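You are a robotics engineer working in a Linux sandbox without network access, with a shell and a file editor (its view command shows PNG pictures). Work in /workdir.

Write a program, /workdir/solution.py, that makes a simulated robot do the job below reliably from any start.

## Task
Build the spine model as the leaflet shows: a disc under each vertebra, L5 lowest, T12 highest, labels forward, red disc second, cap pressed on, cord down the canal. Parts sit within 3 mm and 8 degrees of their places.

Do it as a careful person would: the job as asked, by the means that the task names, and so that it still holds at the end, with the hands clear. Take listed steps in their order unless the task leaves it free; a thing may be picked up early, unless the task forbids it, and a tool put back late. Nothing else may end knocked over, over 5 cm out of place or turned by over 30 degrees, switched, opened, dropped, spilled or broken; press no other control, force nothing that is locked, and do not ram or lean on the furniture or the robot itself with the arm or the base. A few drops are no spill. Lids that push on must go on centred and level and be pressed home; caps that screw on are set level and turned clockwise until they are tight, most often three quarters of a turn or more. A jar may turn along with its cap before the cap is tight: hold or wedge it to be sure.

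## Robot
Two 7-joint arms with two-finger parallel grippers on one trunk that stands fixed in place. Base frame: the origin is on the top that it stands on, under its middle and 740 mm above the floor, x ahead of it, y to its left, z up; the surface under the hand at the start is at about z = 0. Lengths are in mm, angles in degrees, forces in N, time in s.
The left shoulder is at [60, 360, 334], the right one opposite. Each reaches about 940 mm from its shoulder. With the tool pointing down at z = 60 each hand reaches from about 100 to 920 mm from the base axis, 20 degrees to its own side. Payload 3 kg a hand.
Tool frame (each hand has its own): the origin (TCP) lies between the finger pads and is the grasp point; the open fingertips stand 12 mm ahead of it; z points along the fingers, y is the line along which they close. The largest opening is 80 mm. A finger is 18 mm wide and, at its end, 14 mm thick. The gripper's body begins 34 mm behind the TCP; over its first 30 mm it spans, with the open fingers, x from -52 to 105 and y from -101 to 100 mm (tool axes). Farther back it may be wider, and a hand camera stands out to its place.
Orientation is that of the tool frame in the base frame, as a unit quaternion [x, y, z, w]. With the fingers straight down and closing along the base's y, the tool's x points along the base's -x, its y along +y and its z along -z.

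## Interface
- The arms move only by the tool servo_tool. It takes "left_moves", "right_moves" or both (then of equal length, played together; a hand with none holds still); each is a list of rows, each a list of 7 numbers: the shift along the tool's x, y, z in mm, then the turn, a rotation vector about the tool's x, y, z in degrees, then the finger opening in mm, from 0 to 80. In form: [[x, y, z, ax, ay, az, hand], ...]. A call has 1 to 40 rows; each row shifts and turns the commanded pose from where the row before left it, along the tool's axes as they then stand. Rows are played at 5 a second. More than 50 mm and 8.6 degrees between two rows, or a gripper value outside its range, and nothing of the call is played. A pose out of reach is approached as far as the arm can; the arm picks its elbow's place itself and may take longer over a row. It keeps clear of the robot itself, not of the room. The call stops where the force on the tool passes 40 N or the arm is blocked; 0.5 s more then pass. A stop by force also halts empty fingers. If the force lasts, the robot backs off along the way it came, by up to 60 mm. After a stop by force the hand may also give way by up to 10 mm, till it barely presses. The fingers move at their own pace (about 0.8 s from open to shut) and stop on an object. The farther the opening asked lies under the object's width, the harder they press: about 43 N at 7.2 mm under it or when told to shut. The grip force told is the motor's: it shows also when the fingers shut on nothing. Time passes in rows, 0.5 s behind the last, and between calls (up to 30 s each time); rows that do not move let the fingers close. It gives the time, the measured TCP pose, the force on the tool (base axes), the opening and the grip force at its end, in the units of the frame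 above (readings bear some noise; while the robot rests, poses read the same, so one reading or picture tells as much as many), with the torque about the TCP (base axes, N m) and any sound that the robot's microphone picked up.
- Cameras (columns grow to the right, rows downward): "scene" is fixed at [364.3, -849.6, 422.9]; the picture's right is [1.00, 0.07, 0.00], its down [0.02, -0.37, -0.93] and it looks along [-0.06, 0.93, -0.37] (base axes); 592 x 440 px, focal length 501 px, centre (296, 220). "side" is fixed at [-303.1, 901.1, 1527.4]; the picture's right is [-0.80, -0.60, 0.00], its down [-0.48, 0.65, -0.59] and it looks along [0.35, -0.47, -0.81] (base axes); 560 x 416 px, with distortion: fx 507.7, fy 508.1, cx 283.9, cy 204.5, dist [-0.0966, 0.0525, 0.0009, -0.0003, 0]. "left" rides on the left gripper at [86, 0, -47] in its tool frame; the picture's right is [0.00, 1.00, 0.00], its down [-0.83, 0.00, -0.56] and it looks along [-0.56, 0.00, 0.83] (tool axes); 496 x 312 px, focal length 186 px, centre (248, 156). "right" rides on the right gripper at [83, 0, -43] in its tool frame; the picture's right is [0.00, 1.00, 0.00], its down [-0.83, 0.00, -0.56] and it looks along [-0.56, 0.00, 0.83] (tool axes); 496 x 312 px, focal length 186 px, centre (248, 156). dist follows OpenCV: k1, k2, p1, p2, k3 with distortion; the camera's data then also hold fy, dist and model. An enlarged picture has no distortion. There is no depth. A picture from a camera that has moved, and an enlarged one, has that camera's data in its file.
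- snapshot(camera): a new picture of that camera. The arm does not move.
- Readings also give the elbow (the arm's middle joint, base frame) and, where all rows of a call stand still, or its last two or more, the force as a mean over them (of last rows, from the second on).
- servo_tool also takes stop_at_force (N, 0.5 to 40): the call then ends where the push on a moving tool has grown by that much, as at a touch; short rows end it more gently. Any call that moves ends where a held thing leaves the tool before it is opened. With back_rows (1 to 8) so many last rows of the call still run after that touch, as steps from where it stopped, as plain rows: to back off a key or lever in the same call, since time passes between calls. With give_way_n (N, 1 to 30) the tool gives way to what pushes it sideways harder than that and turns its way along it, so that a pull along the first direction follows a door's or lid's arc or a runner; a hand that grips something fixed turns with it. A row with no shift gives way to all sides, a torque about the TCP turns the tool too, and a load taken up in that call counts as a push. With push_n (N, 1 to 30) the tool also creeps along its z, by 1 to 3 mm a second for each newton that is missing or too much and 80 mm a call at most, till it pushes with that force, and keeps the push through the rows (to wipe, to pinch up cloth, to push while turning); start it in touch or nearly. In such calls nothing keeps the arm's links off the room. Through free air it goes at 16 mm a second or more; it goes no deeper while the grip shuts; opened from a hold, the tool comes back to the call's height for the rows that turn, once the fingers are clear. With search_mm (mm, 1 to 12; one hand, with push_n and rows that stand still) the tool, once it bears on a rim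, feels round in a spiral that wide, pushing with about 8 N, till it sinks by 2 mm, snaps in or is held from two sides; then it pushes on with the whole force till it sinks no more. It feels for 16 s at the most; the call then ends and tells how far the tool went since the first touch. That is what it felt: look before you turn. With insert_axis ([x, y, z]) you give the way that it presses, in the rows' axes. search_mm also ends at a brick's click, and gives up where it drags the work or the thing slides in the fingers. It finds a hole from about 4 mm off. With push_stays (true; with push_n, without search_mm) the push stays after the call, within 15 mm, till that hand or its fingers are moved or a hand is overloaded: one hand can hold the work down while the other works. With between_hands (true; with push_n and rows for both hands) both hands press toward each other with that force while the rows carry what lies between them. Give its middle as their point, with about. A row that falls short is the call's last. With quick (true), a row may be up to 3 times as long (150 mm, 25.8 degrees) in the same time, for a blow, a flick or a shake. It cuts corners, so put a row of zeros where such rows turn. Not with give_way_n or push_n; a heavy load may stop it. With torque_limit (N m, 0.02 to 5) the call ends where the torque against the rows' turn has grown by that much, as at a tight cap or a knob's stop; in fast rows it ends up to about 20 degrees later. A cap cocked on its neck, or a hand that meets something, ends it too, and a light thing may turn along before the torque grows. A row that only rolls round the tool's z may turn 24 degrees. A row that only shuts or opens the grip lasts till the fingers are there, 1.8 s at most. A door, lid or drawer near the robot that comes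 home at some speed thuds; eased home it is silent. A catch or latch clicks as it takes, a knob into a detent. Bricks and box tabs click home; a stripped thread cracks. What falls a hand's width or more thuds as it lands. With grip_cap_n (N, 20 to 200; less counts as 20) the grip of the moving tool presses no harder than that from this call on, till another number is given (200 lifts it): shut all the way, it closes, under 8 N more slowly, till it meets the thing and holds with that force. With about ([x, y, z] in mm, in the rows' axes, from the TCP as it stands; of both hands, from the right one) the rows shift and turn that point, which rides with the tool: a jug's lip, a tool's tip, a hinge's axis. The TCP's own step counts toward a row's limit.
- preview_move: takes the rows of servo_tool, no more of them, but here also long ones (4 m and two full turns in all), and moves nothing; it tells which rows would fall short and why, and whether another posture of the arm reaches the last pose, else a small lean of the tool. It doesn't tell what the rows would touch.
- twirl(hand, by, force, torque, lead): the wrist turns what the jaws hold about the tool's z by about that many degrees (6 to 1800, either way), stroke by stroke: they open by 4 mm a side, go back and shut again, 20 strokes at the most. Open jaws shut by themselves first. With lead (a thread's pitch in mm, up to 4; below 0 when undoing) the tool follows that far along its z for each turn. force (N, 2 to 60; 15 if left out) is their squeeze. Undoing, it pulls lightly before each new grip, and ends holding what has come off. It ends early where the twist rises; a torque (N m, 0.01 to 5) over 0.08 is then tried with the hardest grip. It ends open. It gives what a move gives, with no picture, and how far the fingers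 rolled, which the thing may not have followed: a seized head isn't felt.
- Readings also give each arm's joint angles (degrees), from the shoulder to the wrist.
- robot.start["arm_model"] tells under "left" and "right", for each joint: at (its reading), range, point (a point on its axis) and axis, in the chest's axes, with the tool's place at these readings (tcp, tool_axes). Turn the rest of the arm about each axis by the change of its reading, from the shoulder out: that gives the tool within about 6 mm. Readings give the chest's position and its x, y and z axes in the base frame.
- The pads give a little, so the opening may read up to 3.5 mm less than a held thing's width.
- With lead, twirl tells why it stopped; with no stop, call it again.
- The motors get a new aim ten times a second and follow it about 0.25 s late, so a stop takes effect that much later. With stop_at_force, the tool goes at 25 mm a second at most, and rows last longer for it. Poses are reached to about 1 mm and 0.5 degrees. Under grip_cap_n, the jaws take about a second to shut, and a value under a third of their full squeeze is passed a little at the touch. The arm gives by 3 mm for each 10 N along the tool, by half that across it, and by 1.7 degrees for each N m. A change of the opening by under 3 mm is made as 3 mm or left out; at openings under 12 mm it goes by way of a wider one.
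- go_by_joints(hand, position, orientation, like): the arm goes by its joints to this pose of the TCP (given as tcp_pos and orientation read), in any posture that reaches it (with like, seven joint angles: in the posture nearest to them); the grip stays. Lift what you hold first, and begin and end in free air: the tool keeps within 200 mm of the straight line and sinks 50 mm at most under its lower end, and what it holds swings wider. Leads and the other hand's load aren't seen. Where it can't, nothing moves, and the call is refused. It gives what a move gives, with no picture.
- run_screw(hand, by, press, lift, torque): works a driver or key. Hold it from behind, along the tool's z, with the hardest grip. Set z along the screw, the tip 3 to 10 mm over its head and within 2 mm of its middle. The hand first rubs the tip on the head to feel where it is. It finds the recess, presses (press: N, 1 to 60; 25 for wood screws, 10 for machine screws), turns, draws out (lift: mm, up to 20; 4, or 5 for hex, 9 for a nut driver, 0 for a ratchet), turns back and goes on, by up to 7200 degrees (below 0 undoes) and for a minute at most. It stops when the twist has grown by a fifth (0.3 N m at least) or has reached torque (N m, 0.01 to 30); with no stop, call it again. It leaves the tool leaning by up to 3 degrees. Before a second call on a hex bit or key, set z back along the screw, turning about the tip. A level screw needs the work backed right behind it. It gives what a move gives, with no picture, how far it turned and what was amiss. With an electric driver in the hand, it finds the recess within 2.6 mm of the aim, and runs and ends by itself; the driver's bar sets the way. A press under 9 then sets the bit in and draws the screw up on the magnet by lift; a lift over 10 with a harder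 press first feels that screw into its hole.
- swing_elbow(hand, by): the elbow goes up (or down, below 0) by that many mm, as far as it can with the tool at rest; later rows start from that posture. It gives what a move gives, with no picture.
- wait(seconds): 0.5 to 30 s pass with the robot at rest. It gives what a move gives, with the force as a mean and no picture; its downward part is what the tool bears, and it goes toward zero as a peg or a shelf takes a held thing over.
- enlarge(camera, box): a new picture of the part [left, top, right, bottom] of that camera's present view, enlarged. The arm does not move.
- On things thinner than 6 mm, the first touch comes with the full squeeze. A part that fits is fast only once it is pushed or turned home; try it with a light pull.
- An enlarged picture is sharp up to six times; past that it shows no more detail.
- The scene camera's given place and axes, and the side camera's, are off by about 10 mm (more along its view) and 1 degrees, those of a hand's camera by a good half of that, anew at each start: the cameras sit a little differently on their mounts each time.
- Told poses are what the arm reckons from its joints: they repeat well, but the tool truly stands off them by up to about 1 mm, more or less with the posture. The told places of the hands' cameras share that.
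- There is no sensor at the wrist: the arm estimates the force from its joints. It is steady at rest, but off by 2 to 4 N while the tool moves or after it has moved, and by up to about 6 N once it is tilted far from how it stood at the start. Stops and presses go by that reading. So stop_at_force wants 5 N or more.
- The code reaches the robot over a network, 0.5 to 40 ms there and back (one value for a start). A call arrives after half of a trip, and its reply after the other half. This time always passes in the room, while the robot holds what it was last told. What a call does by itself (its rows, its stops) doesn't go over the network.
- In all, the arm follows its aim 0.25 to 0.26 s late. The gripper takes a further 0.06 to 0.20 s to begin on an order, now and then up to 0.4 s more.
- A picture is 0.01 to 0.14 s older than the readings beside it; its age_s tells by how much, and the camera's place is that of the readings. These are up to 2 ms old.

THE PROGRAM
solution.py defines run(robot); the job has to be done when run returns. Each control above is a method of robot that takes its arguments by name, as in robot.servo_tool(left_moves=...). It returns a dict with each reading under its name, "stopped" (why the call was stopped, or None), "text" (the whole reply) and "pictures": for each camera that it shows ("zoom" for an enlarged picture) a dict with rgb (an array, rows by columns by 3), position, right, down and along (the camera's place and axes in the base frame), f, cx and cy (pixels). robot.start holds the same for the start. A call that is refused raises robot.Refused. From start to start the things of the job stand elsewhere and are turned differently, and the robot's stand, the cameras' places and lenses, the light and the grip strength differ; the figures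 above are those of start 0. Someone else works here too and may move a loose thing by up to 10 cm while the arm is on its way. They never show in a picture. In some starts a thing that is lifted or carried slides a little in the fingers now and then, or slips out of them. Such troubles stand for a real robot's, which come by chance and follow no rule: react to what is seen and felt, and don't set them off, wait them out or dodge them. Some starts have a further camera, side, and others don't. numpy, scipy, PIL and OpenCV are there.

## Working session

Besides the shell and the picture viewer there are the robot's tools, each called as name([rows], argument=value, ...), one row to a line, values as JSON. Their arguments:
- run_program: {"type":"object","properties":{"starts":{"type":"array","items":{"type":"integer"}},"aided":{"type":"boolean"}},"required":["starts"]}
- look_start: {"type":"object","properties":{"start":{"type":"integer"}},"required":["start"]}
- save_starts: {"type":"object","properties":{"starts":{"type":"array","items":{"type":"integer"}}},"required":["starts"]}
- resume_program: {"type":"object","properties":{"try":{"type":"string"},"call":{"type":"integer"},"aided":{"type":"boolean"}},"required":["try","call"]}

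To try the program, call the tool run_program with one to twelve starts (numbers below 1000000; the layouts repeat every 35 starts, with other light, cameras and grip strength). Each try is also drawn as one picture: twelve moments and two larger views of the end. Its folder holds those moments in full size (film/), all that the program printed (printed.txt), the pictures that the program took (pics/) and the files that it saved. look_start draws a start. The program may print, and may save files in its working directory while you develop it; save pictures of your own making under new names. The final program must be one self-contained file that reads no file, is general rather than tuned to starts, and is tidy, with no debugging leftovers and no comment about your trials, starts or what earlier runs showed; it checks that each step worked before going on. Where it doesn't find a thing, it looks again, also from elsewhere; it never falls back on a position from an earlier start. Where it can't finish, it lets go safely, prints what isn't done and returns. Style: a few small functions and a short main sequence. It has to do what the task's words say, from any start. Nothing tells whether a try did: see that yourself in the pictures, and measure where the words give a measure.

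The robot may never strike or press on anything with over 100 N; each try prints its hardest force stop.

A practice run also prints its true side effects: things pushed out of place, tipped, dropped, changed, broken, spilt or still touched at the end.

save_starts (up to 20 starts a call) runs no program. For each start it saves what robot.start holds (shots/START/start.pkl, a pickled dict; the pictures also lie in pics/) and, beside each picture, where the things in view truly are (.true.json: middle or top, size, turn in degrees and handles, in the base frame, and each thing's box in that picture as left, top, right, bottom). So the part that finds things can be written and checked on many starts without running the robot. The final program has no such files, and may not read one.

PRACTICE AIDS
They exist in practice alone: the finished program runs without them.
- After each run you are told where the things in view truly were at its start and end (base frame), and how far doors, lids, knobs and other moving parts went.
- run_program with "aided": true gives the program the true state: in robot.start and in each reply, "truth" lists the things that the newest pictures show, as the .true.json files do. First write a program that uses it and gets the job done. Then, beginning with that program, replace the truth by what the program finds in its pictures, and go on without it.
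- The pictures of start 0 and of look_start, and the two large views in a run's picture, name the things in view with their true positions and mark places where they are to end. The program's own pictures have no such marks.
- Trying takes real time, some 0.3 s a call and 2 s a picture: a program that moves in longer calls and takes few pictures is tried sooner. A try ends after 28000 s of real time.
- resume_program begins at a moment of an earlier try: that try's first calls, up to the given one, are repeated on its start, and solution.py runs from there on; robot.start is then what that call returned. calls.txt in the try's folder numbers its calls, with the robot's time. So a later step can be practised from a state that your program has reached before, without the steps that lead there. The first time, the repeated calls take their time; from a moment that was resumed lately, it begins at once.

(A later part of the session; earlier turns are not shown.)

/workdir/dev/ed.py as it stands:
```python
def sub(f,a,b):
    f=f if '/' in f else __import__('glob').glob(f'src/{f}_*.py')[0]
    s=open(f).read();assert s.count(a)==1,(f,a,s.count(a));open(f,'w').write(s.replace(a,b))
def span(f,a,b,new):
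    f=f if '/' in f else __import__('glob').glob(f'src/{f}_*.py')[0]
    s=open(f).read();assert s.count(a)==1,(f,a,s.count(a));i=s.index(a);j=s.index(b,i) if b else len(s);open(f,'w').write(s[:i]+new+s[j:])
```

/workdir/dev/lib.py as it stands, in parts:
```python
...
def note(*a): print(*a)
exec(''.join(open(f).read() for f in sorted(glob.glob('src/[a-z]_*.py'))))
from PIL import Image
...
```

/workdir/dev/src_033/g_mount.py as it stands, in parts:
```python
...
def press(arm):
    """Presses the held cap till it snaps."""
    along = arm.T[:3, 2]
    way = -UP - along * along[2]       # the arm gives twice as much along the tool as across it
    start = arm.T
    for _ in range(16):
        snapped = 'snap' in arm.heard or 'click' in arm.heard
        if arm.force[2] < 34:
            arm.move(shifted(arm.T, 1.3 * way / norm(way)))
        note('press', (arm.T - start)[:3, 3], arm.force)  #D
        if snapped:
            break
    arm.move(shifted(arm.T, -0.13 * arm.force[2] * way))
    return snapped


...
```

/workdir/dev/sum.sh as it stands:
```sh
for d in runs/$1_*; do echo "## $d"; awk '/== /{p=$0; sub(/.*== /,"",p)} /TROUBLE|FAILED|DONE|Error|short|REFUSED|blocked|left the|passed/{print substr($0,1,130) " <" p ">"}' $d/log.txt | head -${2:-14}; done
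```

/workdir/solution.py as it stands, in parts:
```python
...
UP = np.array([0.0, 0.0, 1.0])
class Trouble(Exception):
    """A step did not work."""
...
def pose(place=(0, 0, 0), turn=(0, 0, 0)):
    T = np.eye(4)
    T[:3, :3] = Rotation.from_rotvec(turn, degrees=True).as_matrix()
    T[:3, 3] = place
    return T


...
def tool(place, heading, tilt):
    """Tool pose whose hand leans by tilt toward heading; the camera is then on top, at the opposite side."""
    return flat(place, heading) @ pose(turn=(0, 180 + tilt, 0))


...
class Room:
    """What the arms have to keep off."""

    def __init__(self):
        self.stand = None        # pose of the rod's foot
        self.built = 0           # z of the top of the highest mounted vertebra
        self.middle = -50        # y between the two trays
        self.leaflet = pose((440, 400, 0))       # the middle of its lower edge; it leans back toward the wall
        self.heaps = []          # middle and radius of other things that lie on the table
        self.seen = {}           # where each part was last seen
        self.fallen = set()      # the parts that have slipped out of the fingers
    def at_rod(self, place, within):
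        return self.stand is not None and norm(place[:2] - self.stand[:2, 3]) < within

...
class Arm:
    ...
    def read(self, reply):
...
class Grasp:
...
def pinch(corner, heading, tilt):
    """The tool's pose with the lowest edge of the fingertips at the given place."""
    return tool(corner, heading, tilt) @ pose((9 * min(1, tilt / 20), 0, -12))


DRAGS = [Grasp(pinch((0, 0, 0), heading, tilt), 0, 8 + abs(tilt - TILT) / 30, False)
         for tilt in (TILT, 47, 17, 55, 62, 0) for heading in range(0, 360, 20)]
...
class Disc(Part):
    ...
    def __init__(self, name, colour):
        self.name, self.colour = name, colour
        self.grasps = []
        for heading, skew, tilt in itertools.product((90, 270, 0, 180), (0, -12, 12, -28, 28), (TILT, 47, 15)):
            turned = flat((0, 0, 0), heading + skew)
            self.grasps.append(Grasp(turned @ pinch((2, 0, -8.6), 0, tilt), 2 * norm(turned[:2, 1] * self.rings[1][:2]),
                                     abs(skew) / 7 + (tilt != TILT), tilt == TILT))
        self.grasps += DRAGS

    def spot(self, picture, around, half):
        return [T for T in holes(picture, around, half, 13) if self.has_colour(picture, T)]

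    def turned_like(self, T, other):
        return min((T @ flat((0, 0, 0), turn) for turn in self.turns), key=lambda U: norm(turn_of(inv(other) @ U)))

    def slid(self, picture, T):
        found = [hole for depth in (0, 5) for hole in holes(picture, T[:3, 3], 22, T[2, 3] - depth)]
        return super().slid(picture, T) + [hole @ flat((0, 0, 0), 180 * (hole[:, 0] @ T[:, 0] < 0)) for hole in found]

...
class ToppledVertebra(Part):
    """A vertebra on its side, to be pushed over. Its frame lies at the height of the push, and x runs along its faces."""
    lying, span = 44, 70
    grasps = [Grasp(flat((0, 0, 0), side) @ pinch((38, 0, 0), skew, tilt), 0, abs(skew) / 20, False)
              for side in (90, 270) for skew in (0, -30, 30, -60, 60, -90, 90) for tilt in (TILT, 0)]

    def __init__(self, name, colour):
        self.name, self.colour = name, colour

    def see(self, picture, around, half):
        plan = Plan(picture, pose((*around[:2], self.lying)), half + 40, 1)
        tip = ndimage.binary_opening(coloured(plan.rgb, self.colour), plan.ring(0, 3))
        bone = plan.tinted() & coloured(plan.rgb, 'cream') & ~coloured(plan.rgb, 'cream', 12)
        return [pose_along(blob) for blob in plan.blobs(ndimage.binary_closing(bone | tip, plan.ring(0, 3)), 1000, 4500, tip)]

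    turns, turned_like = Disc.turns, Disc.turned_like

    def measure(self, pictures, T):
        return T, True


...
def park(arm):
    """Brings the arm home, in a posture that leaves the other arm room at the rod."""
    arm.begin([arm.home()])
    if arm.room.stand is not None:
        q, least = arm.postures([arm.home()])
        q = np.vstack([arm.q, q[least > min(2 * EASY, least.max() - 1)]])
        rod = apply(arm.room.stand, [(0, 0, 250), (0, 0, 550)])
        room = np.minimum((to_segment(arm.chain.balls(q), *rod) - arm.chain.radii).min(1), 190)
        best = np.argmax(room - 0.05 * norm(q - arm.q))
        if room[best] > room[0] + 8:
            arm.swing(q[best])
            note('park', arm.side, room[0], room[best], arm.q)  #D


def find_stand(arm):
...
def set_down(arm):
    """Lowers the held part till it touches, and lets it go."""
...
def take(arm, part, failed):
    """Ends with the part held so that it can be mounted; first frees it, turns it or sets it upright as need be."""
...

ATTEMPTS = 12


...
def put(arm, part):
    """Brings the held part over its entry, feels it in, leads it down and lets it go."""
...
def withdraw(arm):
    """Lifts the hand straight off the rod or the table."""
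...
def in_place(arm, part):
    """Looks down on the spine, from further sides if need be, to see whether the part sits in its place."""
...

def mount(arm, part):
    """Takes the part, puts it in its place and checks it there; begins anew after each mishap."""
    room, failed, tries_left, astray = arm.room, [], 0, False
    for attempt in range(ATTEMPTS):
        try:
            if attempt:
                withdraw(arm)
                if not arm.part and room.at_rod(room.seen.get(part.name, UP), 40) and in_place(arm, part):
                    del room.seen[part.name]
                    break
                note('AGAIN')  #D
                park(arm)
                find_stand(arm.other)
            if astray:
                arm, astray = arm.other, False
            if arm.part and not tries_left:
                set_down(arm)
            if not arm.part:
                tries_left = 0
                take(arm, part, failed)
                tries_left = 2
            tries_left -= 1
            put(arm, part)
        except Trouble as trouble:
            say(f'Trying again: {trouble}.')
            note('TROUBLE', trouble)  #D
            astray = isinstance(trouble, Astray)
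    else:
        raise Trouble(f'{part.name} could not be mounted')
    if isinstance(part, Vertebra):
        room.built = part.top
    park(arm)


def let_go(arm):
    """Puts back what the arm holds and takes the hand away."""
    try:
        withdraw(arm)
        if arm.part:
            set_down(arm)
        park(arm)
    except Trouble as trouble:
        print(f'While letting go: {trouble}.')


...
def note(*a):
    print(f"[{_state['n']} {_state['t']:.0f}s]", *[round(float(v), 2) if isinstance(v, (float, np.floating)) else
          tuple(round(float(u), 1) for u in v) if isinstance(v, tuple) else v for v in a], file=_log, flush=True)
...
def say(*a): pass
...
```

run_program(starts=[77,78,79,80,81,82,83,84,85], aided=true)

```text
start 77: the program ran to its end; ended at 748 s after 682 calls; force stops 0; side effects: none; picture: runs/042_start77/film.png
truly, at the start (base frame, mm): sacrum stand middle [185.0, 54.0, 161.0], turned -84.0 degrees; spinal disc middle [244.0, -264.0, 9.0], turned -79.0 degrees; purple-tipped vertebra middle [356.0, 374.0, 20.0], turned -81.0 degrees; bulging disc middle [309.0, -196.0, 9.0], turned -94.0 degrees; blue-tipped vertebra middle [235.0, 473.0, 20.0], turned 97.0 degrees; spinal disc middle [239.0, -133.0, 9.0], turned -84.0 degrees; green-tipped vertebra middle [363.0, 272.0, 20.0], turned -86.0 degrees; spinal disc middle [312.0, -262.0, 9.0], turned -79.0 degrees; yellow-tipped vertebra middle [249.0, 367.0, 20.0], turned -81.0 degrees; spinal disc middle [241.0, -198.0, 9.0], turned -94.0 degrees; orange-tipped vertebra middle [351.0, 470.0, 20.0], turned -90.0 degrees; spinal disc middle [307.0, -130.0, 9.0], turned -84.0 degrees; red-tipped vertebra middle [256.0, 265.0, 20.0], turned -86.0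 degrees; spinal cord rod middle [390.0, -215.0, 18.0], turned -178.0 degrees; end cap middle [257.0, -384.0, 12.0], turned -152.0 degrees; health booklet middle [684.0, -76.0, 388.0], turned -90.0 degrees
truly, at the end (base frame, mm): sacrum stand middle [185.0, 53.0, 161.0], turned -84.0 degrees; spinal disc middle [175.0, 52.0, 173.0], turned -85.0 degrees; purple-tipped vertebra middle [200.0, 57.0, 125.0], turned -80.0 degrees; bulging disc middle [175.0, 52.0, 139.0], turned -85.0 degrees; blue-tipped vertebra middle [201.0, 55.0, 159.0], turned -84.0 degrees; spinal disc middle [175.0, 52.0, 274.0], turned -85.0 degrees; green-tipped vertebra middle [201.0, 56.0, 193.0], turned -83.0 degrees; spinal disc middle [175.0, 53.0, 105.0], turned -83.0 degrees; yellow-tipped vertebra middle [201.0, 56.0, 227.0], turned -83.0 degrees; spinal disc middle [175.0, 53.0, 207.0], turned -84.0 degrees; orange-tipped vertebra middle [202.0, 55.0, 261.0], turned -84.0 degrees; spinal disc middle [175.0, 52.0, 240.0], turned 97.0 degrees; red-tipped vertebra middle [202.0, 55.0, 294.0], turned -84.0 degrees; spinal cord rod middle [203.0, 55.0, 224.0], turned -140.0 degrees; end cap middle [175.0, 53.0, 317.0], turned -146.0 degrees; health booklet middle [684.0, 274.0, 388.0], turned -90.0 degrees
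The spine model is built.

start 78: the program ran to its end; ended at 813 s after 777 calls; force stops 0; side effects: none; picture: runs/042_start78/film.png
truly, at the start (base frame, mm): sacrum stand middle [218.0, 19.0, 161.0], turned 4.0 degrees; spinal disc middle [258.0, -342.0, 9.0], turned -167.0 degrees; purple-tipped vertebra middle [356.0, 347.0, 20.0], turned -87.0 degrees; bulging disc middle [301.0, -206.0, 9.0], turned -96.0 degrees; blue-tipped vertebra middle [251.0, 446.0, 20.0], turned -96.0 degrees; spinal disc middle [233.0, -140.0, 9.0], turned -86.0 degrees; green-tipped vertebra middle [353.0, 244.0, 20.0], turned -92.0 degrees; spinal disc middle [301.0, -272.0, 9.0], turned -81.0 degrees; yellow-tipped vertebra middle [248.0, 350.0, 20.0], turned -87.0 degrees; spinal disc middle [233.0, -206.0, 9.0], turned -96.0 degrees; orange-tipped vertebra middle [359.0, 442.0, 20.0], turned -96.0 degrees; spinal disc middle [301.0, -140.0, 9.0], turned -86.0 degrees; red-tipped vertebra middle [246.0, 247.0, 20.0], turned -92.0 degrees; spinal cord rod middle [381.0, -228.0, 18.0], turned 180.0 degrees; end cap middle [202.0, -353.0, 16.0], turned -10.0 degrees; health booklet middle [684.0, 274.0, 388.0], turned -90.0 degrees
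truly, at the end (base frame, mm): sacrum stand middle [217.0, 18.0, 161.0], turned 4.0 degrees; spinal disc middle [218.0, 8.0, 173.0], turned -175.0 degrees; purple-tipped vertebra middle [217.0, 34.0, 125.0], turned 2.0 degrees; bulging disc middle [218.0, 8.0, 139.0], turned -176.0 degrees; blue-tipped vertebra middle [216.0, 33.0, 159.0], turned 4.0 degrees; spinal disc middle [218.0, 8.0, 274.0], turned 3.0 degrees; green-tipped vertebra middle [216.0, 34.0, 193.0], turned 4.0 degrees; spinal disc middle [218.0, 8.0, 105.0], turned 4.0 degrees; yellow-tipped vertebra middle [217.0, 34.0, 227.0], turned 3.0 degrees; spinal disc middle [218.0, 8.0, 207.0], turned -176.0 degrees; orange-tipped vertebra middle [216.0, 34.0, 261.0], turned 4.0 degrees; spinal disc middle [218.0, 8.0, 240.0], turned 3.0 degrees; red-tipped vertebra middle [217.0, 35.0, 294.0], turned 4.0 degrees; spinal cord rod middle [216.0, 35.0, 224.0], turned -116.0 degrees; end cap middle [218.0, 8.0, 317.0], turned -6.0 degrees; health booklet middle [684.0, 274.0, 388.0], turned -90.0 degrees
The spine model is built.

start 79: the program ran to its end; ended at 768 s after 669 calls; force stops 0; side effects: none; picture: runs/042_start79/film.png
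truly, at the start (base frame, mm): sacrum stand middle [201.0, 63.0, 161.0], turned 115.0 degrees; spinal disc middle [241.0, -260.0, 9.0], turned -88.0 degrees; purple-tipped vertebra middle [363.0, 352.0, 20.0], turned -85.0 degrees; bulging disc middle [316.0, -202.0, 9.0], turned -103.0 degrees; blue-tipped vertebra middle [255.0, 448.0, 20.0], turned -94.0 degrees; spinal disc middle [256.0, -129.0, 9.0], turned -93.0 degrees; green-tipped vertebra middle [363.0, 250.0, 20.0], turned -90.0 degrees; spinal disc middle [308.0, -268.0, 9.0], turned -88.0 degrees; yellow-tipped vertebra middle [255.0, 352.0, 20.0], turned -85.0 degrees; spinal disc middle [248.0, -194.0, 9.0], turned -103.0 degrees; orange-tipped vertebra middle [364.0, 448.0, 20.0], turned -94.0 degrees; spinal disc middle [324.0, -137.0, 9.0], turned -93.0 degrees; red-tipped vertebra middle [256.0, 250.0, 20.0], turned -90.0 degrees; spinal cord rod middle [393.0, -233.0, 18.0], turned 173.0 degrees; end cap middle [271.0, -334.0, 16.0], turned -43.0 degrees; health booklet middle [684.0, -76.0, 388.0], turned -90.0 degrees
truly, at the end (base frame, mm): sacrum stand middle [201.0, 63.0, 161.0], turned 115.0 degrees; spinal disc middle [211.0, 67.0, 173.0], turned -66.0 degrees; purple-tipped vertebra middle [188.0, 56.0, 125.0], turned 115.0 degrees; bulging disc middle [211.0, 67.0, 139.0], turned -65.0 degrees; blue-tipped vertebra middle [187.0, 57.0, 159.0], turned 115.0 degrees; spinal disc middle [211.0, 67.0, 274.0], turned -66.0 degrees; green-tipped vertebra middle [187.0, 57.0, 193.0], turned 114.0 degrees; spinal disc middle [211.0, 67.0, 105.0], turned -66.0 degrees; yellow-tipped vertebra middle [187.0, 55.0, 227.0], turned 118.0 degrees; spinal disc middle [211.0, 67.0, 207.0],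 turned -64.0 degrees; orange-tipped vertebra middle [186.0, 57.0, 261.0], turned 114.0 degrees; spinal disc middle [211.0, 67.0, 240.0], turned -66.0 degrees; red-tipped vertebra middle [186.0, 56.0, 294.0], turned 115.0 degrees; spinal cord rod middle [186.0, 54.0, 224.0], turned -132.0 degrees; end cap middle [211.0, 67.0, 317.0], turned -64.0 degrees; health booklet middle [684.0, 274.0, 388.0], turned -90.0 degrees
The spine model is built.

start 80: the program ran to its end; ended at 779 s after 685 calls; force stops 0; side effects: none; picture: runs/042_start80/film.png
truly, at the start (base frame, mm): sacrum stand middle [199.0, 24.0, 161.0], turned 121.0 degrees; spinal disc middle [233.0, -272.0, 9.0], turned -81.0 degrees; purple-tipped vertebra middle [356.0, 365.0, 20.0], turned -88.0 degrees; bulging disc middle [301.0, -206.0, 9.0], turned -96.0 degrees; blue-tipped vertebra middle [254.0, 467.0, 20.0], turned -97.0 degrees; spinal disc middle [233.0, -140.0, 9.0], turned -86.0 degrees; green-tipped vertebra middle [344.0, 237.0, 20.0], turned -91.0 degrees; spinal disc middle [301.0, -272.0, 9.0], turned -81.0 degrees; yellow-tipped vertebra middle [249.0, 371.0, 20.0], turned -88.0 degrees; spinal disc middle [233.0, -206.0, 9.0], turned -96.0 degrees; orange-tipped vertebra middle [363.0, 460.0, 20.0], turned -97.0 degrees; spinal disc middle [301.0, -140.0, 9.0], turned -86.0 degrees; red-tipped vertebra middle [244.0, 269.0, 20.0], turned -93.0 degrees; spinal cord rod middle [381.0, -228.0, 18.0], turned 180.0 degrees; end cap middle [248.0, -393.0, 12.0], turned -172.0 degrees; health booklet middle [684.0, 274.0, 388.0], turned -90.0 degrees
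truly, at the end (base frame, mm): sacrum stand middle [199.0, 24.0, 161.0], turned 121.0 degrees; spinal disc middle [207.0, 29.0, 173.0], turned -60.0 degrees; purple-tipped vertebra middle [185.0, 16.0, 125.0], turned 121.0 degrees; bulging disc middle [207.0, 29.0, 139.0], turned -60.0 degrees; blue-tipped vertebra middle [185.0, 16.0, 159.0], turned 121.0 degrees; spinal disc middle [207.0, 29.0, 274.0], turned -62.0 degrees; green-tipped vertebra middle [185.0, 15.0, 193.0], turned 121.0 degrees; spinal disc middle [207.0, 29.0, 105.0], turned -58.0 degrees; yellow-tipped vertebra middle [184.0, 16.0, 227.0], turned 119.0 degrees; spinal disc middle [207.0, 29.0, 207.0], turned -60.0 degrees; orange-tipped vertebra middle [184.0, 16.0, 261.0], turned 120.0 degrees; spinal disc middle [208.0, 29.0, 240.0], turned -61.0 degrees; red-tipped vertebra middle [183.0, 17.0, 294.0], turned 118.0 degrees; spinal cord rod middle [184.0, 16.0, 224.0], turned -126.0 degrees; end cap middle [207.0, 29.0, 317.0], turned 175.0 degrees; health booklet middle [684.0, 274.0, 388.0], turned -90.0 degrees
The spine model is built.

start 81: the program ran to its end; ended at 835 s after 750 calls; force stops 0; side effects: none; picture: runs/042_start81/film.png
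truly, at the start (base frame, mm): sacrum stand middle [328.0, 52.0, 161.0], turned 71.0 degrees; spinal disc middle [236.0, -324.0, 9.0], turned 78.0 degrees; purple-tipped vertebra middle [349.0, 353.0, 20.0], turned -81.0 degrees; bulging disc middle [301.0, -206.0, 9.0], turned -96.0 degrees; blue-tipped vertebra middle [235.0, 442.0, 20.0], turned -90.0 degrees; spinal disc middle [233.0, -140.0, 9.0], turned -86.0 degrees; green-tipped vertebra middle [356.0, 251.0, 20.0], turned -86.0 degrees; spinal disc middle [301.0, -272.0, 9.0], turned -81.0 degrees; yellow-tipped vertebra middle [242.0, 346.0, 20.0], turned -81.0 degrees; spinal disc middle [233.0, -206.0, 9.0], turned -96.0 degrees; orange-tipped vertebra middle [348.0, 473.0, 20.0], turned -104.0 degrees; spinal disc middle [301.0, -140.0, 9.0], turned -86.0 degrees; red-tipped vertebra middle [249.0, 244.0, 20.0], turned -86.0 degrees; spinal cord rod middle [381.0, -228.0, 18.0], turned 180.0 degrees; end cap middle [221.0, -396.0, 12.0], turned -81.0 degrees; health booklet middle [684.0, -76.0, 388.0], turned -90.0 degrees
truly, at the end (base frame, mm): sacrum stand middle [329.0, 50.0, 161.0], turned 73.0 degrees; spinal disc middle [338.0, 48.0, 173.0], turned 71.0 degrees; purple-tipped vertebra middle [314.0, 56.0, 125.0], turned 71.0 degrees; bulging disc middle [339.0, 48.0, 139.0], turned -108.0 degrees; blue-tipped vertebra middle [314.0, 56.0, 159.0], turned 71.0 degrees; spinal disc middle [339.0, 48.0, 274.0], turned -107.0 degrees; green-tipped vertebra middle [314.0, 56.0, 193.0], turned 71.0 degrees; spinal disc middle [339.0, 48.0, 105.0], turned -107.0 degrees; yellow-tipped vertebra middle [313.0, 56.0, 227.0], turned 72.0 degrees; spinal disc middle [338.0, 48.0, 207.0], turned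 -108.0 degrees; orange-tipped vertebra middle [313.0, 56.0, 261.0], turned 73.0 degrees; spinal disc middle [338.0, 47.0, 240.0], turned 74.0 degrees; red-tipped vertebra middle [313.0, 56.0, 294.0], turned 73.0 degrees; spinal cord rod middle [312.0, 56.0, 224.0], turned -74.0 degrees; end cap middle [338.0, 47.0, 317.0], turned -97.0 degrees; health booklet middle [684.0, 274.0, 388.0], turned -90.0 degrees
The spine model is built.

start 82: the program ran to its end; ended at 804 s after 721 calls; force stops 0; side effects: none; picture: runs/042_start82/film.png
truly, at the start (base frame, mm): sacrum stand middle [225.0, 52.0, 161.0], turned 149.0 degrees; spinal disc middle [209.0, -323.0, 9.0], turned 90.0 degrees; purple-tipped vertebra middle [351.0, 341.0, 20.0], turned -84.0 degrees; bulging disc middle [301.0, -206.0, 9.0], turned -96.0 degrees; blue-tipped vertebra middle [241.0, 435.0, 20.0], turned -93.0 degrees; spinal disc middle [233.0, -140.0, 9.0], turned -86.0 degrees; green-tipped vertebra middle [353.0, 239.0, 20.0], turned -89.0 degrees; spinal disc middle [301.0, -272.0, 9.0], turned -81.0 degrees; yellow-tipped vertebra middle [243.0, 339.0, 20.0], turned -84.0 degrees; spinal disc middle [233.0, -206.0, 9.0], turned -96.0 degrees; orange-tipped vertebra middle [350.0, 437.0, 20.0], turned -93.0 degrees; spinal disc middle [301.0, -140.0, 9.0], turned -86.0 degrees; red-tipped vertebra middle [246.0, 237.0, 20.0], turned -89.0 degrees; spinal cord rod middle [381.0, -228.0, 18.0], turned 180.0 degrees; end cap middle [232.0, -394.0, 12.0], turned 51.0 degrees; health booklet middle [684.0, -76.0, 388.0], turned -90.0 degrees
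truly, at the end (base frame, mm): sacrum stand middle [225.0, 52.0, 161.0], turned 149.0 degrees; spinal disc middle [230.0, 60.0, 207.0], turned -31.0 degrees; purple-tipped vertebra middle [216.0, 39.0, 125.0], turned 149.0 degrees; bulging disc middle [230.0, 61.0, 139.0], turned -31.0 degrees; blue-tipped vertebra middle [216.0, 39.0, 159.0], turned 149.0 degrees; spinal disc middle [230.0, 61.0, 240.0], turned -33.0 degrees; green-tipped vertebra middle [216.0, 39.0, 193.0], turned 148.0 degrees; spinal disc middle [230.0, 61.0, 105.0], turned -31.0 degrees; yellow-tipped vertebra middle [216.0, 38.0, 227.0], turned 149.0 degrees; spinal disc middle [229.0, 61.0, 173.0], turned -31.0 degrees; orange-tipped vertebra middle [216.0, 38.0, 261.0], turned 148.0 degrees; spinal disc middle [230.0, 61.0, 274.0], turned -32.0 degrees; red-tipped vertebra middle [215.0, 38.0, 294.0], turned 146.0 degrees; spinal cord rod middle [216.0, 38.0, 224.0], turned -112.0 degrees; end cap middle [230.0, 61.0, 317.0], turned 64.0 degrees; health booklet middle [684.0, 274.0, 388.0], turned -90.0 degrees
The spine model is built.

start 83: the program ran to its end; ended at 814 s after 736 calls; force stops 0; side effects: none; picture: runs/042_start83/film.png
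truly, at the start (base frame, mm): sacrum stand middle [189.0, -34.0, 161.0], turned 162.0 degrees; spinal disc middle [250.0, -367.0, 9.0], turned -81.0 degrees; purple-tipped vertebra middle [363.0, 252.0, 20.0], turned -85.0 degrees; bulging disc middle [318.0, -301.0, 9.0], turned -96.0 degrees; blue-tipped vertebra middle [235.0, 363.0, 20.0], turned 12.0 degrees; spinal disc middle [250.0, -235.0, 9.0], turned -86.0 degrees; green-tipped vertebra middle [363.0, 150.0, 20.0], turned -90.0 degrees; spinal disc middle [318.0, -367.0, 9.0], turned -81.0 degrees; yellow-tipped vertebra middle [224.0, 245.0, 20.0], turned -179.0 degrees; spinal disc middle [250.0, -301.0, 9.0], turned -96.0 degrees; orange-tipped vertebra middle [364.0, 348.0, 20.0], turned -94.0 degrees; spinal disc middle [318.0, -235.0, 9.0], turned -86.0 degrees; red-tipped vertebra middle [256.0, 150.0, 20.0], turned -90.0 degrees; spinal cord rod middle [398.0, -323.0, 18.0], turned -180.0 degrees; end cap middle [267.0, -486.0, 12.0], turned 108.0 degrees; health booklet middle [684.0, -1.0, 388.0], turned -90.0 degrees
truly, at the end (base frame, mm): sacrum stand middle [189.0, -34.0, 161.0], turned 162.0 degrees; spinal disc middle [193.0, -24.0, 207.0], turned -18.0 degrees; purple-tipped vertebra middle [185.0, -49.0, 125.0], turned 162.0 degrees; bulging disc middle [193.0, -24.0, 139.0], turned -19.0 degrees; blue-tipped vertebra middle [185.0, -49.0, 159.0], turned 161.0 degrees; spinal disc middle [192.0, -24.0, 274.0], turned -18.0 degrees; green-tipped vertebra middle [184.0, -49.0, 193.0], turned 161.0 degrees; spinal disc middle [193.0, -24.0, 105.0], turned -18.0 degrees; yellow-tipped vertebra middle [185.0, -49.0, 227.0], turned 162.0 degrees; spinal disc middle [192.0, -24.0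, 173.0], turned -19.0 degrees; orange-tipped vertebra middle [184.0, -49.0, 261.0], turned 161.0 degrees; spinal disc middle [192.0, -24.0, 240.0], turned -19.0 degrees; red-tipped vertebra middle [183.0, -50.0, 294.0], turned 160.0 degrees; spinal cord rod middle [185.0, -50.0, 224.0], turned -112.0 degrees; end cap middle [193.0, -24.0, 317.0], turned 89.0 degrees; health booklet middle [684.0, 174.0, 388.0], turned -90.0 degrees
The spine model is built.

start 84: the program ran to its end; ended at 865 s after 764 calls; force stops 0; side effects: none; picture: runs/042_start84/film.png
truly, at the start (base frame, mm): sacrum stand middle [187.0, -167.0, 161.0], turned 41.0 degrees; spinal disc middle [107.0, -541.0, 5.0], turned 154.0 degrees; purple-tipped vertebra middle [363.0, 152.0, 20.0], turned -85.0 degrees; bulging disc middle [301.0, -406.0, 9.0], turned -96.0 degrees; blue-tipped vertebra middle [255.0, 248.0, 20.0], turned -94.0 degrees; spinal disc middle [233.0, -340.0, 9.0], turned -86.0 degrees; green-tipped vertebra middle [363.0, 50.0, 20.0], turned -90.0 degrees; spinal disc middle [301.0, -472.0, 9.0], turned -81.0 degrees; yellow-tipped vertebra middle [255.0, 152.0, 20.0], turned -85.0 degrees; spinal disc middle [233.0, -406.0, 9.0], turned -96.0 degrees; orange-tipped vertebra middle [364.0, 248.0, 20.0], turned -94.0 degrees; spinal disc middle [301.0, -340.0, 9.0], turned -86.0 degrees; red-tipped vertebra middle [229.0, 37.0, 20.0], turned 3.0 degrees; spinal cord rod middle [381.0, -428.0, 18.0], turned 180.0 degrees; end cap middle [220.0, -550.0, 16.0], turned 157.0 degrees; health booklet middle [684.0, -101.0, 388.0], turned -90.0 degrees
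truly, at the end (base frame, mm): sacrum stand middle [187.0, -167.0, 161.0], turned 41.0 degrees; spinal disc middle [194.0, -174.0, 274.0], turned -139.0 degrees; purple-tipped vertebra middle [177.0, -155.0, 125.0], turned 41.0 degrees; bulging disc middle [193.0, -174.0, 139.0], turned 40.0 degrees; blue-tipped vertebra middle [176.0, -155.0, 159.0], turned 43.0 degrees; spinal disc middle [194.0, -174.0, 240.0], turned 42.0 degrees; green-tipped vertebra middle [177.0, -154.0, 193.0], turned 39.0 degrees; spinal disc middle [194.0, -174.0, 105.0], turned 42.0 degrees; yellow-tipped vertebra middle [176.0, -155.0, 227.0], turned 42.0 degrees; spinal disc middle [194.0, -174.0, 173.0], turned 39.0 degrees; orange-tipped vertebra middle [177.0, -154.0, 261.0], turned 41.0 degrees; spinal disc middle [193.0, -174.0, 207.0], turned 41.0 degrees; red-tipped vertebra middle [176.0, -154.0, 294.0], turned 41.0 degrees; spinal cord rod middle [175.0, -153.0, 224.0], turned -111.0 degrees; end cap middle [194.0, -174.0, 317.0], turned 153.0 degrees; health booklet middle [684.0, 74.0, 388.0], turned -90.0 degrees
The spine model is built.

start 85: the program ran to its end; ended at 800 s after 708 calls; force stops 0; side effects: none; picture: runs/042_start85/film.png
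truly, at the start (base frame, mm): sacrum stand middle [177.0, 72.0, 161.0], turned 104.0 degrees; spinal disc middle [236.0, -275.0, 9.0], turned -79.0 degrees; purple-tipped vertebra middle [351.0, 367.0, 20.0], turned -85.0 degrees; bulging disc middle [302.0, -207.0, 9.0], turned -94.0 degrees; blue-tipped vertebra middle [243.0, 463.0, 20.0], turned -94.0 degrees; spinal disc middle [232.0, -143.0, 9.0], turned -84.0 degrees; green-tipped vertebra middle [351.0, 265.0, 20.0], turned -90.0 degrees; spinal disc middle [304.0, -273.0, 9.0], turned -79.0 degrees; yellow-tipped vertebra middle [244.0, 367.0, 20.0], turned -85.0 degrees; spinal disc middle [234.0, -209.0, 9.0], turned -94.0 degrees; orange-tipped vertebra middle [361.0, 476.0, 20.0], turned 3.0 degrees; spinal disc middle [300.0, -141.0, 9.0], turned -84.0 degrees; red-tipped vertebra middle [244.0, 265.0, 20.0], turned -90.0 degrees; spinal cord rod middle [383.0, -226.0, 18.0], turned -178.0 degrees; end cap middle [227.0, -353.0, 16.0], turned -13.0 degrees; health booklet middle [684.0, 274.0, 388.0], turned -90.0 degrees
truly, at the end (base frame, mm): sacrum stand middle [177.0, 72.0, 161.0], turned 105.0 degrees; spinal disc middle [186.0, 74.0, 173.0], turned -75.0 degrees; purple-tipped vertebra middle [162.0, 68.0, 125.0], turned 105.0 degrees; bulging disc middle [187.0, 74.0, 139.0], turned 105.0 degrees; blue-tipped vertebra middle [162.0, 68.0, 159.0], turned 105.0 degrees; spinal disc middle [187.0, 75.0, 274.0], turned -74.0 degrees; green-tipped vertebra middle [161.0, 69.0, 193.0], turned 103.0 degrees; spinal disc middle [186.0, 74.0, 105.0], turned -72.0 degrees; yellow-tipped vertebra middle [161.0, 68.0, 227.0], turned 103.0 degrees; spinal disc middle [186.0, 74.0, 207.0], turned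 -75.0 degrees; orange-tipped vertebra middle [161.0, 68.0, 261.0], turned 105.0 degrees; spinal disc middle [186.0, 75.0, 240.0], turned -75.0 degrees; red-tipped vertebra middle [160.0, 68.0, 294.0], turned 104.0 degrees; spinal cord rod middle [160.0, 69.0, 224.0], turned -90.0 degrees; end cap middle [186.0, 75.0, 317.0], turned 2.0 degrees; health booklet middle [684.0, 274.0, 388.0], turned -90.0 degrees
The spine model is built.
```

```bash
cd /workdir && sh dev/sum.sh 042 | cut -c1-170; cat runs/042*/log.txt | grep depth | awk '{print $4,$5}' | sort -k1,1 -k2,2n | uniq -c | awk '{printf "%s:%s(%s) ",$2,$3,$1}'
```

```text
## runs/042_start77
[607 660s] TROUBLE the cord is no longer where it was <the cord>
[682 748s] DONE <the cord>
## runs/042_start78
[777 813s] DONE <the cord>
## runs/042_start79
[669 768s] DONE <the cord>
## runs/042_start80
[685 779s] DONE <the cord>
## runs/042_start81
[750 835s] DONE <the cord>
## runs/042_start82
[721 804s] DONE <the cord>
## runs/042_start83
[193 212s] short [  7.   -12.73   7.43] [  95.   36.  -80.  161. -134.  -29.   73.] [247.1 325.1  81.9] <L4>
[193 212s] TROUBLE the left arm did not get where it was sent <L4>
[736 814s] DONE <the cord>
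## runs/042_start84
[483 553s] REFUSED go_by_joints it found no way there; nothing moved <a blue disc>
[764 865s] DONE <the cord>
## runs/042_start85
[313 350s] TROUBLE a blue disc is no longer where it was <a blue disc>
[708 800s] DONE <the cord>
L1:-6(6) L1:-5(1) L1:-1(2) L2:-6(3) L2:-5(2) L2:-3(1) L2:-2(2) L2:0(1) L3:-6(4) L3:-5(1) L3:-3(4) L3:-1(1) L4:-6(4) L4:-5(1) L4:-2(2) L4:1(1) L4:3(1) L5:-6(5) L5:-5(1) L5:-3(1) L5:-2(1) L5:-1(1) T12:-6(2) T12:-5(1) T12:-3(2) T12:-2(1) T12:-1(2) T12:0(1) 
```

```bash
cd /workdir && cp -r src dev/src_042 && python3 - <<'E'
exec(open('dev/ed.py').read())
sub('e',"    turns, turned_like = Disc.turns, Disc.turned_like\n\n","")
sub('e',"    lying, span = 44, 70\n","    lying, span, turns, turned_like = 44, 70, Disc.turns, Disc.turned_like\n")
sub('e',"""        self.grasps += DRAGS
        self.toppled, self.flipped = ToppledVertebra(name, colour), copy(self)
        self.flipped.grasps = [replace(grasp, serves=False) for grasp in self.grasps if grasp.pose[1, 3] < 20]
        self.flipped.grasps.append(Grasp(pinch((0, 65, -22), 90, 50), 11, -3, True))
        self.flipped.eye, self.flipped.release = (0, 45, 0), tool((0, 0, 98), 0, -72)
""","""        self.grasps += DRAGS
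        self.toppled, self.flipped = ToppledVertebra(name, colour), self.turned_over()

    def turned_over(self):
        \"\"\"The same part lying upside down: it is taken by its process and swung over.\"\"\"
        part = copy(self)
        part.grasps = [replace(grasp, serves=False) for grasp in self.grasps if grasp.pose[1, 3] < 20]
        part.grasps.append(Grasp(pinch((0, 65, -22), 90, 50), 11, -3, True))
        part.eye, part.release = (0, 45, 0), tool((0, 0, 98), 0, -72)
        return part
""")
sub('f',"least.max() - 1","least.max(initial=0) - 1")
sub('c','''    """What the arms have to keep off."""
''','''    """What the arms have to keep off. The middle and the leaflet are rough bounds till the first look."""
''')
span('g','def mount(','def let_go(','''def mount(arm, part):
    """Takes the part, puts it in its place and checks it there; begins anew after each mishap."""
    room, failed, tries_left, astray = arm.room, [], 0, False
    for attempt in range(ATTEMPTS):
        try:
            if attempt:
                withdraw(arm)
                if not arm.part and room.at_rod(room.seen.get(part.name, UP), 40) and in_place(arm, part):
                    del room.seen[part.name]
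                    break
                note('AGAIN')  #D
                park(arm)
                find_stand(arm.other)
            if astray:
                arm, astray = arm.other, False
            if arm.part and not tries_left:
                set_down(arm)
            if not arm.part:
                tries_left = 0
                take(arm, part, failed)
                tries_left = TRIES_PER_GRIP
            tries_left -= 1
            put(arm, part)
        except (Trouble, arm.robot.Refused) as trouble:
            say(f'Trying again: {trouble}.')
            note('TROUBLE', trouble)  #D
            astray = isinstance(trouble, Astray)
    else:
        raise Trouble(f'{part.name} could not be mounted')
    if isinstance(part, Vertebra):
        room.built = part.top
    park(arm)


''')
sub('g',"ATTEMPTS = 12\n","ATTEMPTS, TRIES_PER_GRIP = 12, 2\n")
sub('g',"""    except Trouble as trouble:
        print(f'While""","""    except (Trouble, arm.robot.Refused) as trouble:
        print(f'While""")
sub('g',"""    except Trouble as trouble:
        note('FAILED'""","""    except (Trouble, robot.Refused) as trouble:
        note('FAILED'""")
E
cat > dev/final.py <<'E'
import glob,re,ast
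s='\n\n\n'.join(open(f).read().strip('\n') for f in sorted(glob.glob('src/[a-z]_*.py')))+'\n'
s=''.join(l for l in s.splitlines(True) if not l.rstrip().endswith('#D')).replace(' say(',' print(')
assert 'note(' not in s and 'truth' not in s and 'open(' not in s
tree=ast.parse(s);open('solution.py','w').write(s)
names=[n.name for n in ast.walk(tree) if isinstance(n,(ast.FunctionDef,ast.ClassDef))]+[n.id for n in ast.walk(tree) if isinstance(n,ast.Name) and isinstance(n.ctx,ast.Store)]+[n.attr for n in ast.walk(tree) if isinstance(n,ast.Attribute) and isinstance(n.ctx,ast.Store)]+[a.asname or a.name for n in ast.walk(tree) if isinstance(n,(ast.Import,ast.ImportFrom)) for a in n.names]
loads={n.id for n in ast.walk(tree) if isinstance(n,ast.Name) and isinstance(n.ctx,ast.Load)}|{n.attr for n in ast.walk(tree) if isinstance(n,ast.Attribute) and isinstance(n.ctx,ast.Load)}
print('unused',sorted(set(names)-loads))
for f in ast.walk(tree):
    if isinstance(f,ast.FunctionDef):
        L={n.id for n in ast.walk(f) if isinstance(n,ast.Name) and isinstance(n.ctx,ast.Load)}
        u=({n.id for n in ast.walk(f) if isinstance(n,ast.Name) and isinstance(n.ctx,ast.Store)}|({a.arg for a in f.args.args} if f.col_offset==0 else set()))-L-{'_'}
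        if u: print(f.name,u)
        if f.end_lineno-f.lineno>25: print('long',f.name,f.end_lineno-f.lineno)
print(s.count('\n'),'lines; widest',max(map(len,s.split('\n'))))
E
python3 dev/final.py
```

```text
unused ['_', '__init__', 'run']
long calibrate 26
press {'start'}
long mount 29
1433 lines; widest 130
```

```bash
cd /workdir && python3 - <<'E'
exec(open('dev/ed.py').read())
sub('g',"    start = arm.T\n","    start = arm.T  #D\n")
span('g','def mount(','            if astray:','''def confirm(arm, part):
    """Takes the hand away and tells whether the part is mounted; if not, gets ready for a new attempt."""
    room = arm.room
    withdraw(arm)
    released = not arm.part and part.name in room.seen and room.at_rod(room.seen[part.name], 40)
    if released and in_place(arm, part):
        del room.seen[part.name]
        return True
    note('AGAIN')  #D
    park(arm)
    find_stand(arm.other)
    return False


def mount(arm, part):
    """Takes the part, puts it in its place and checks it there; begins anew after each mishap."""
    failed, tries_left, astray = [], 0, False
    for attempt in range(ATTEMPTS):
        try:
            if attempt and confirm(arm, part):
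                break
''')
sub('g',"        room.built = part.top","        arm.room.built = part.top")
E
python3 dev/final.py
```

```text
unused ['_', '__init__', 'run']
long calibrate 26
1440 lines; widest 130
```

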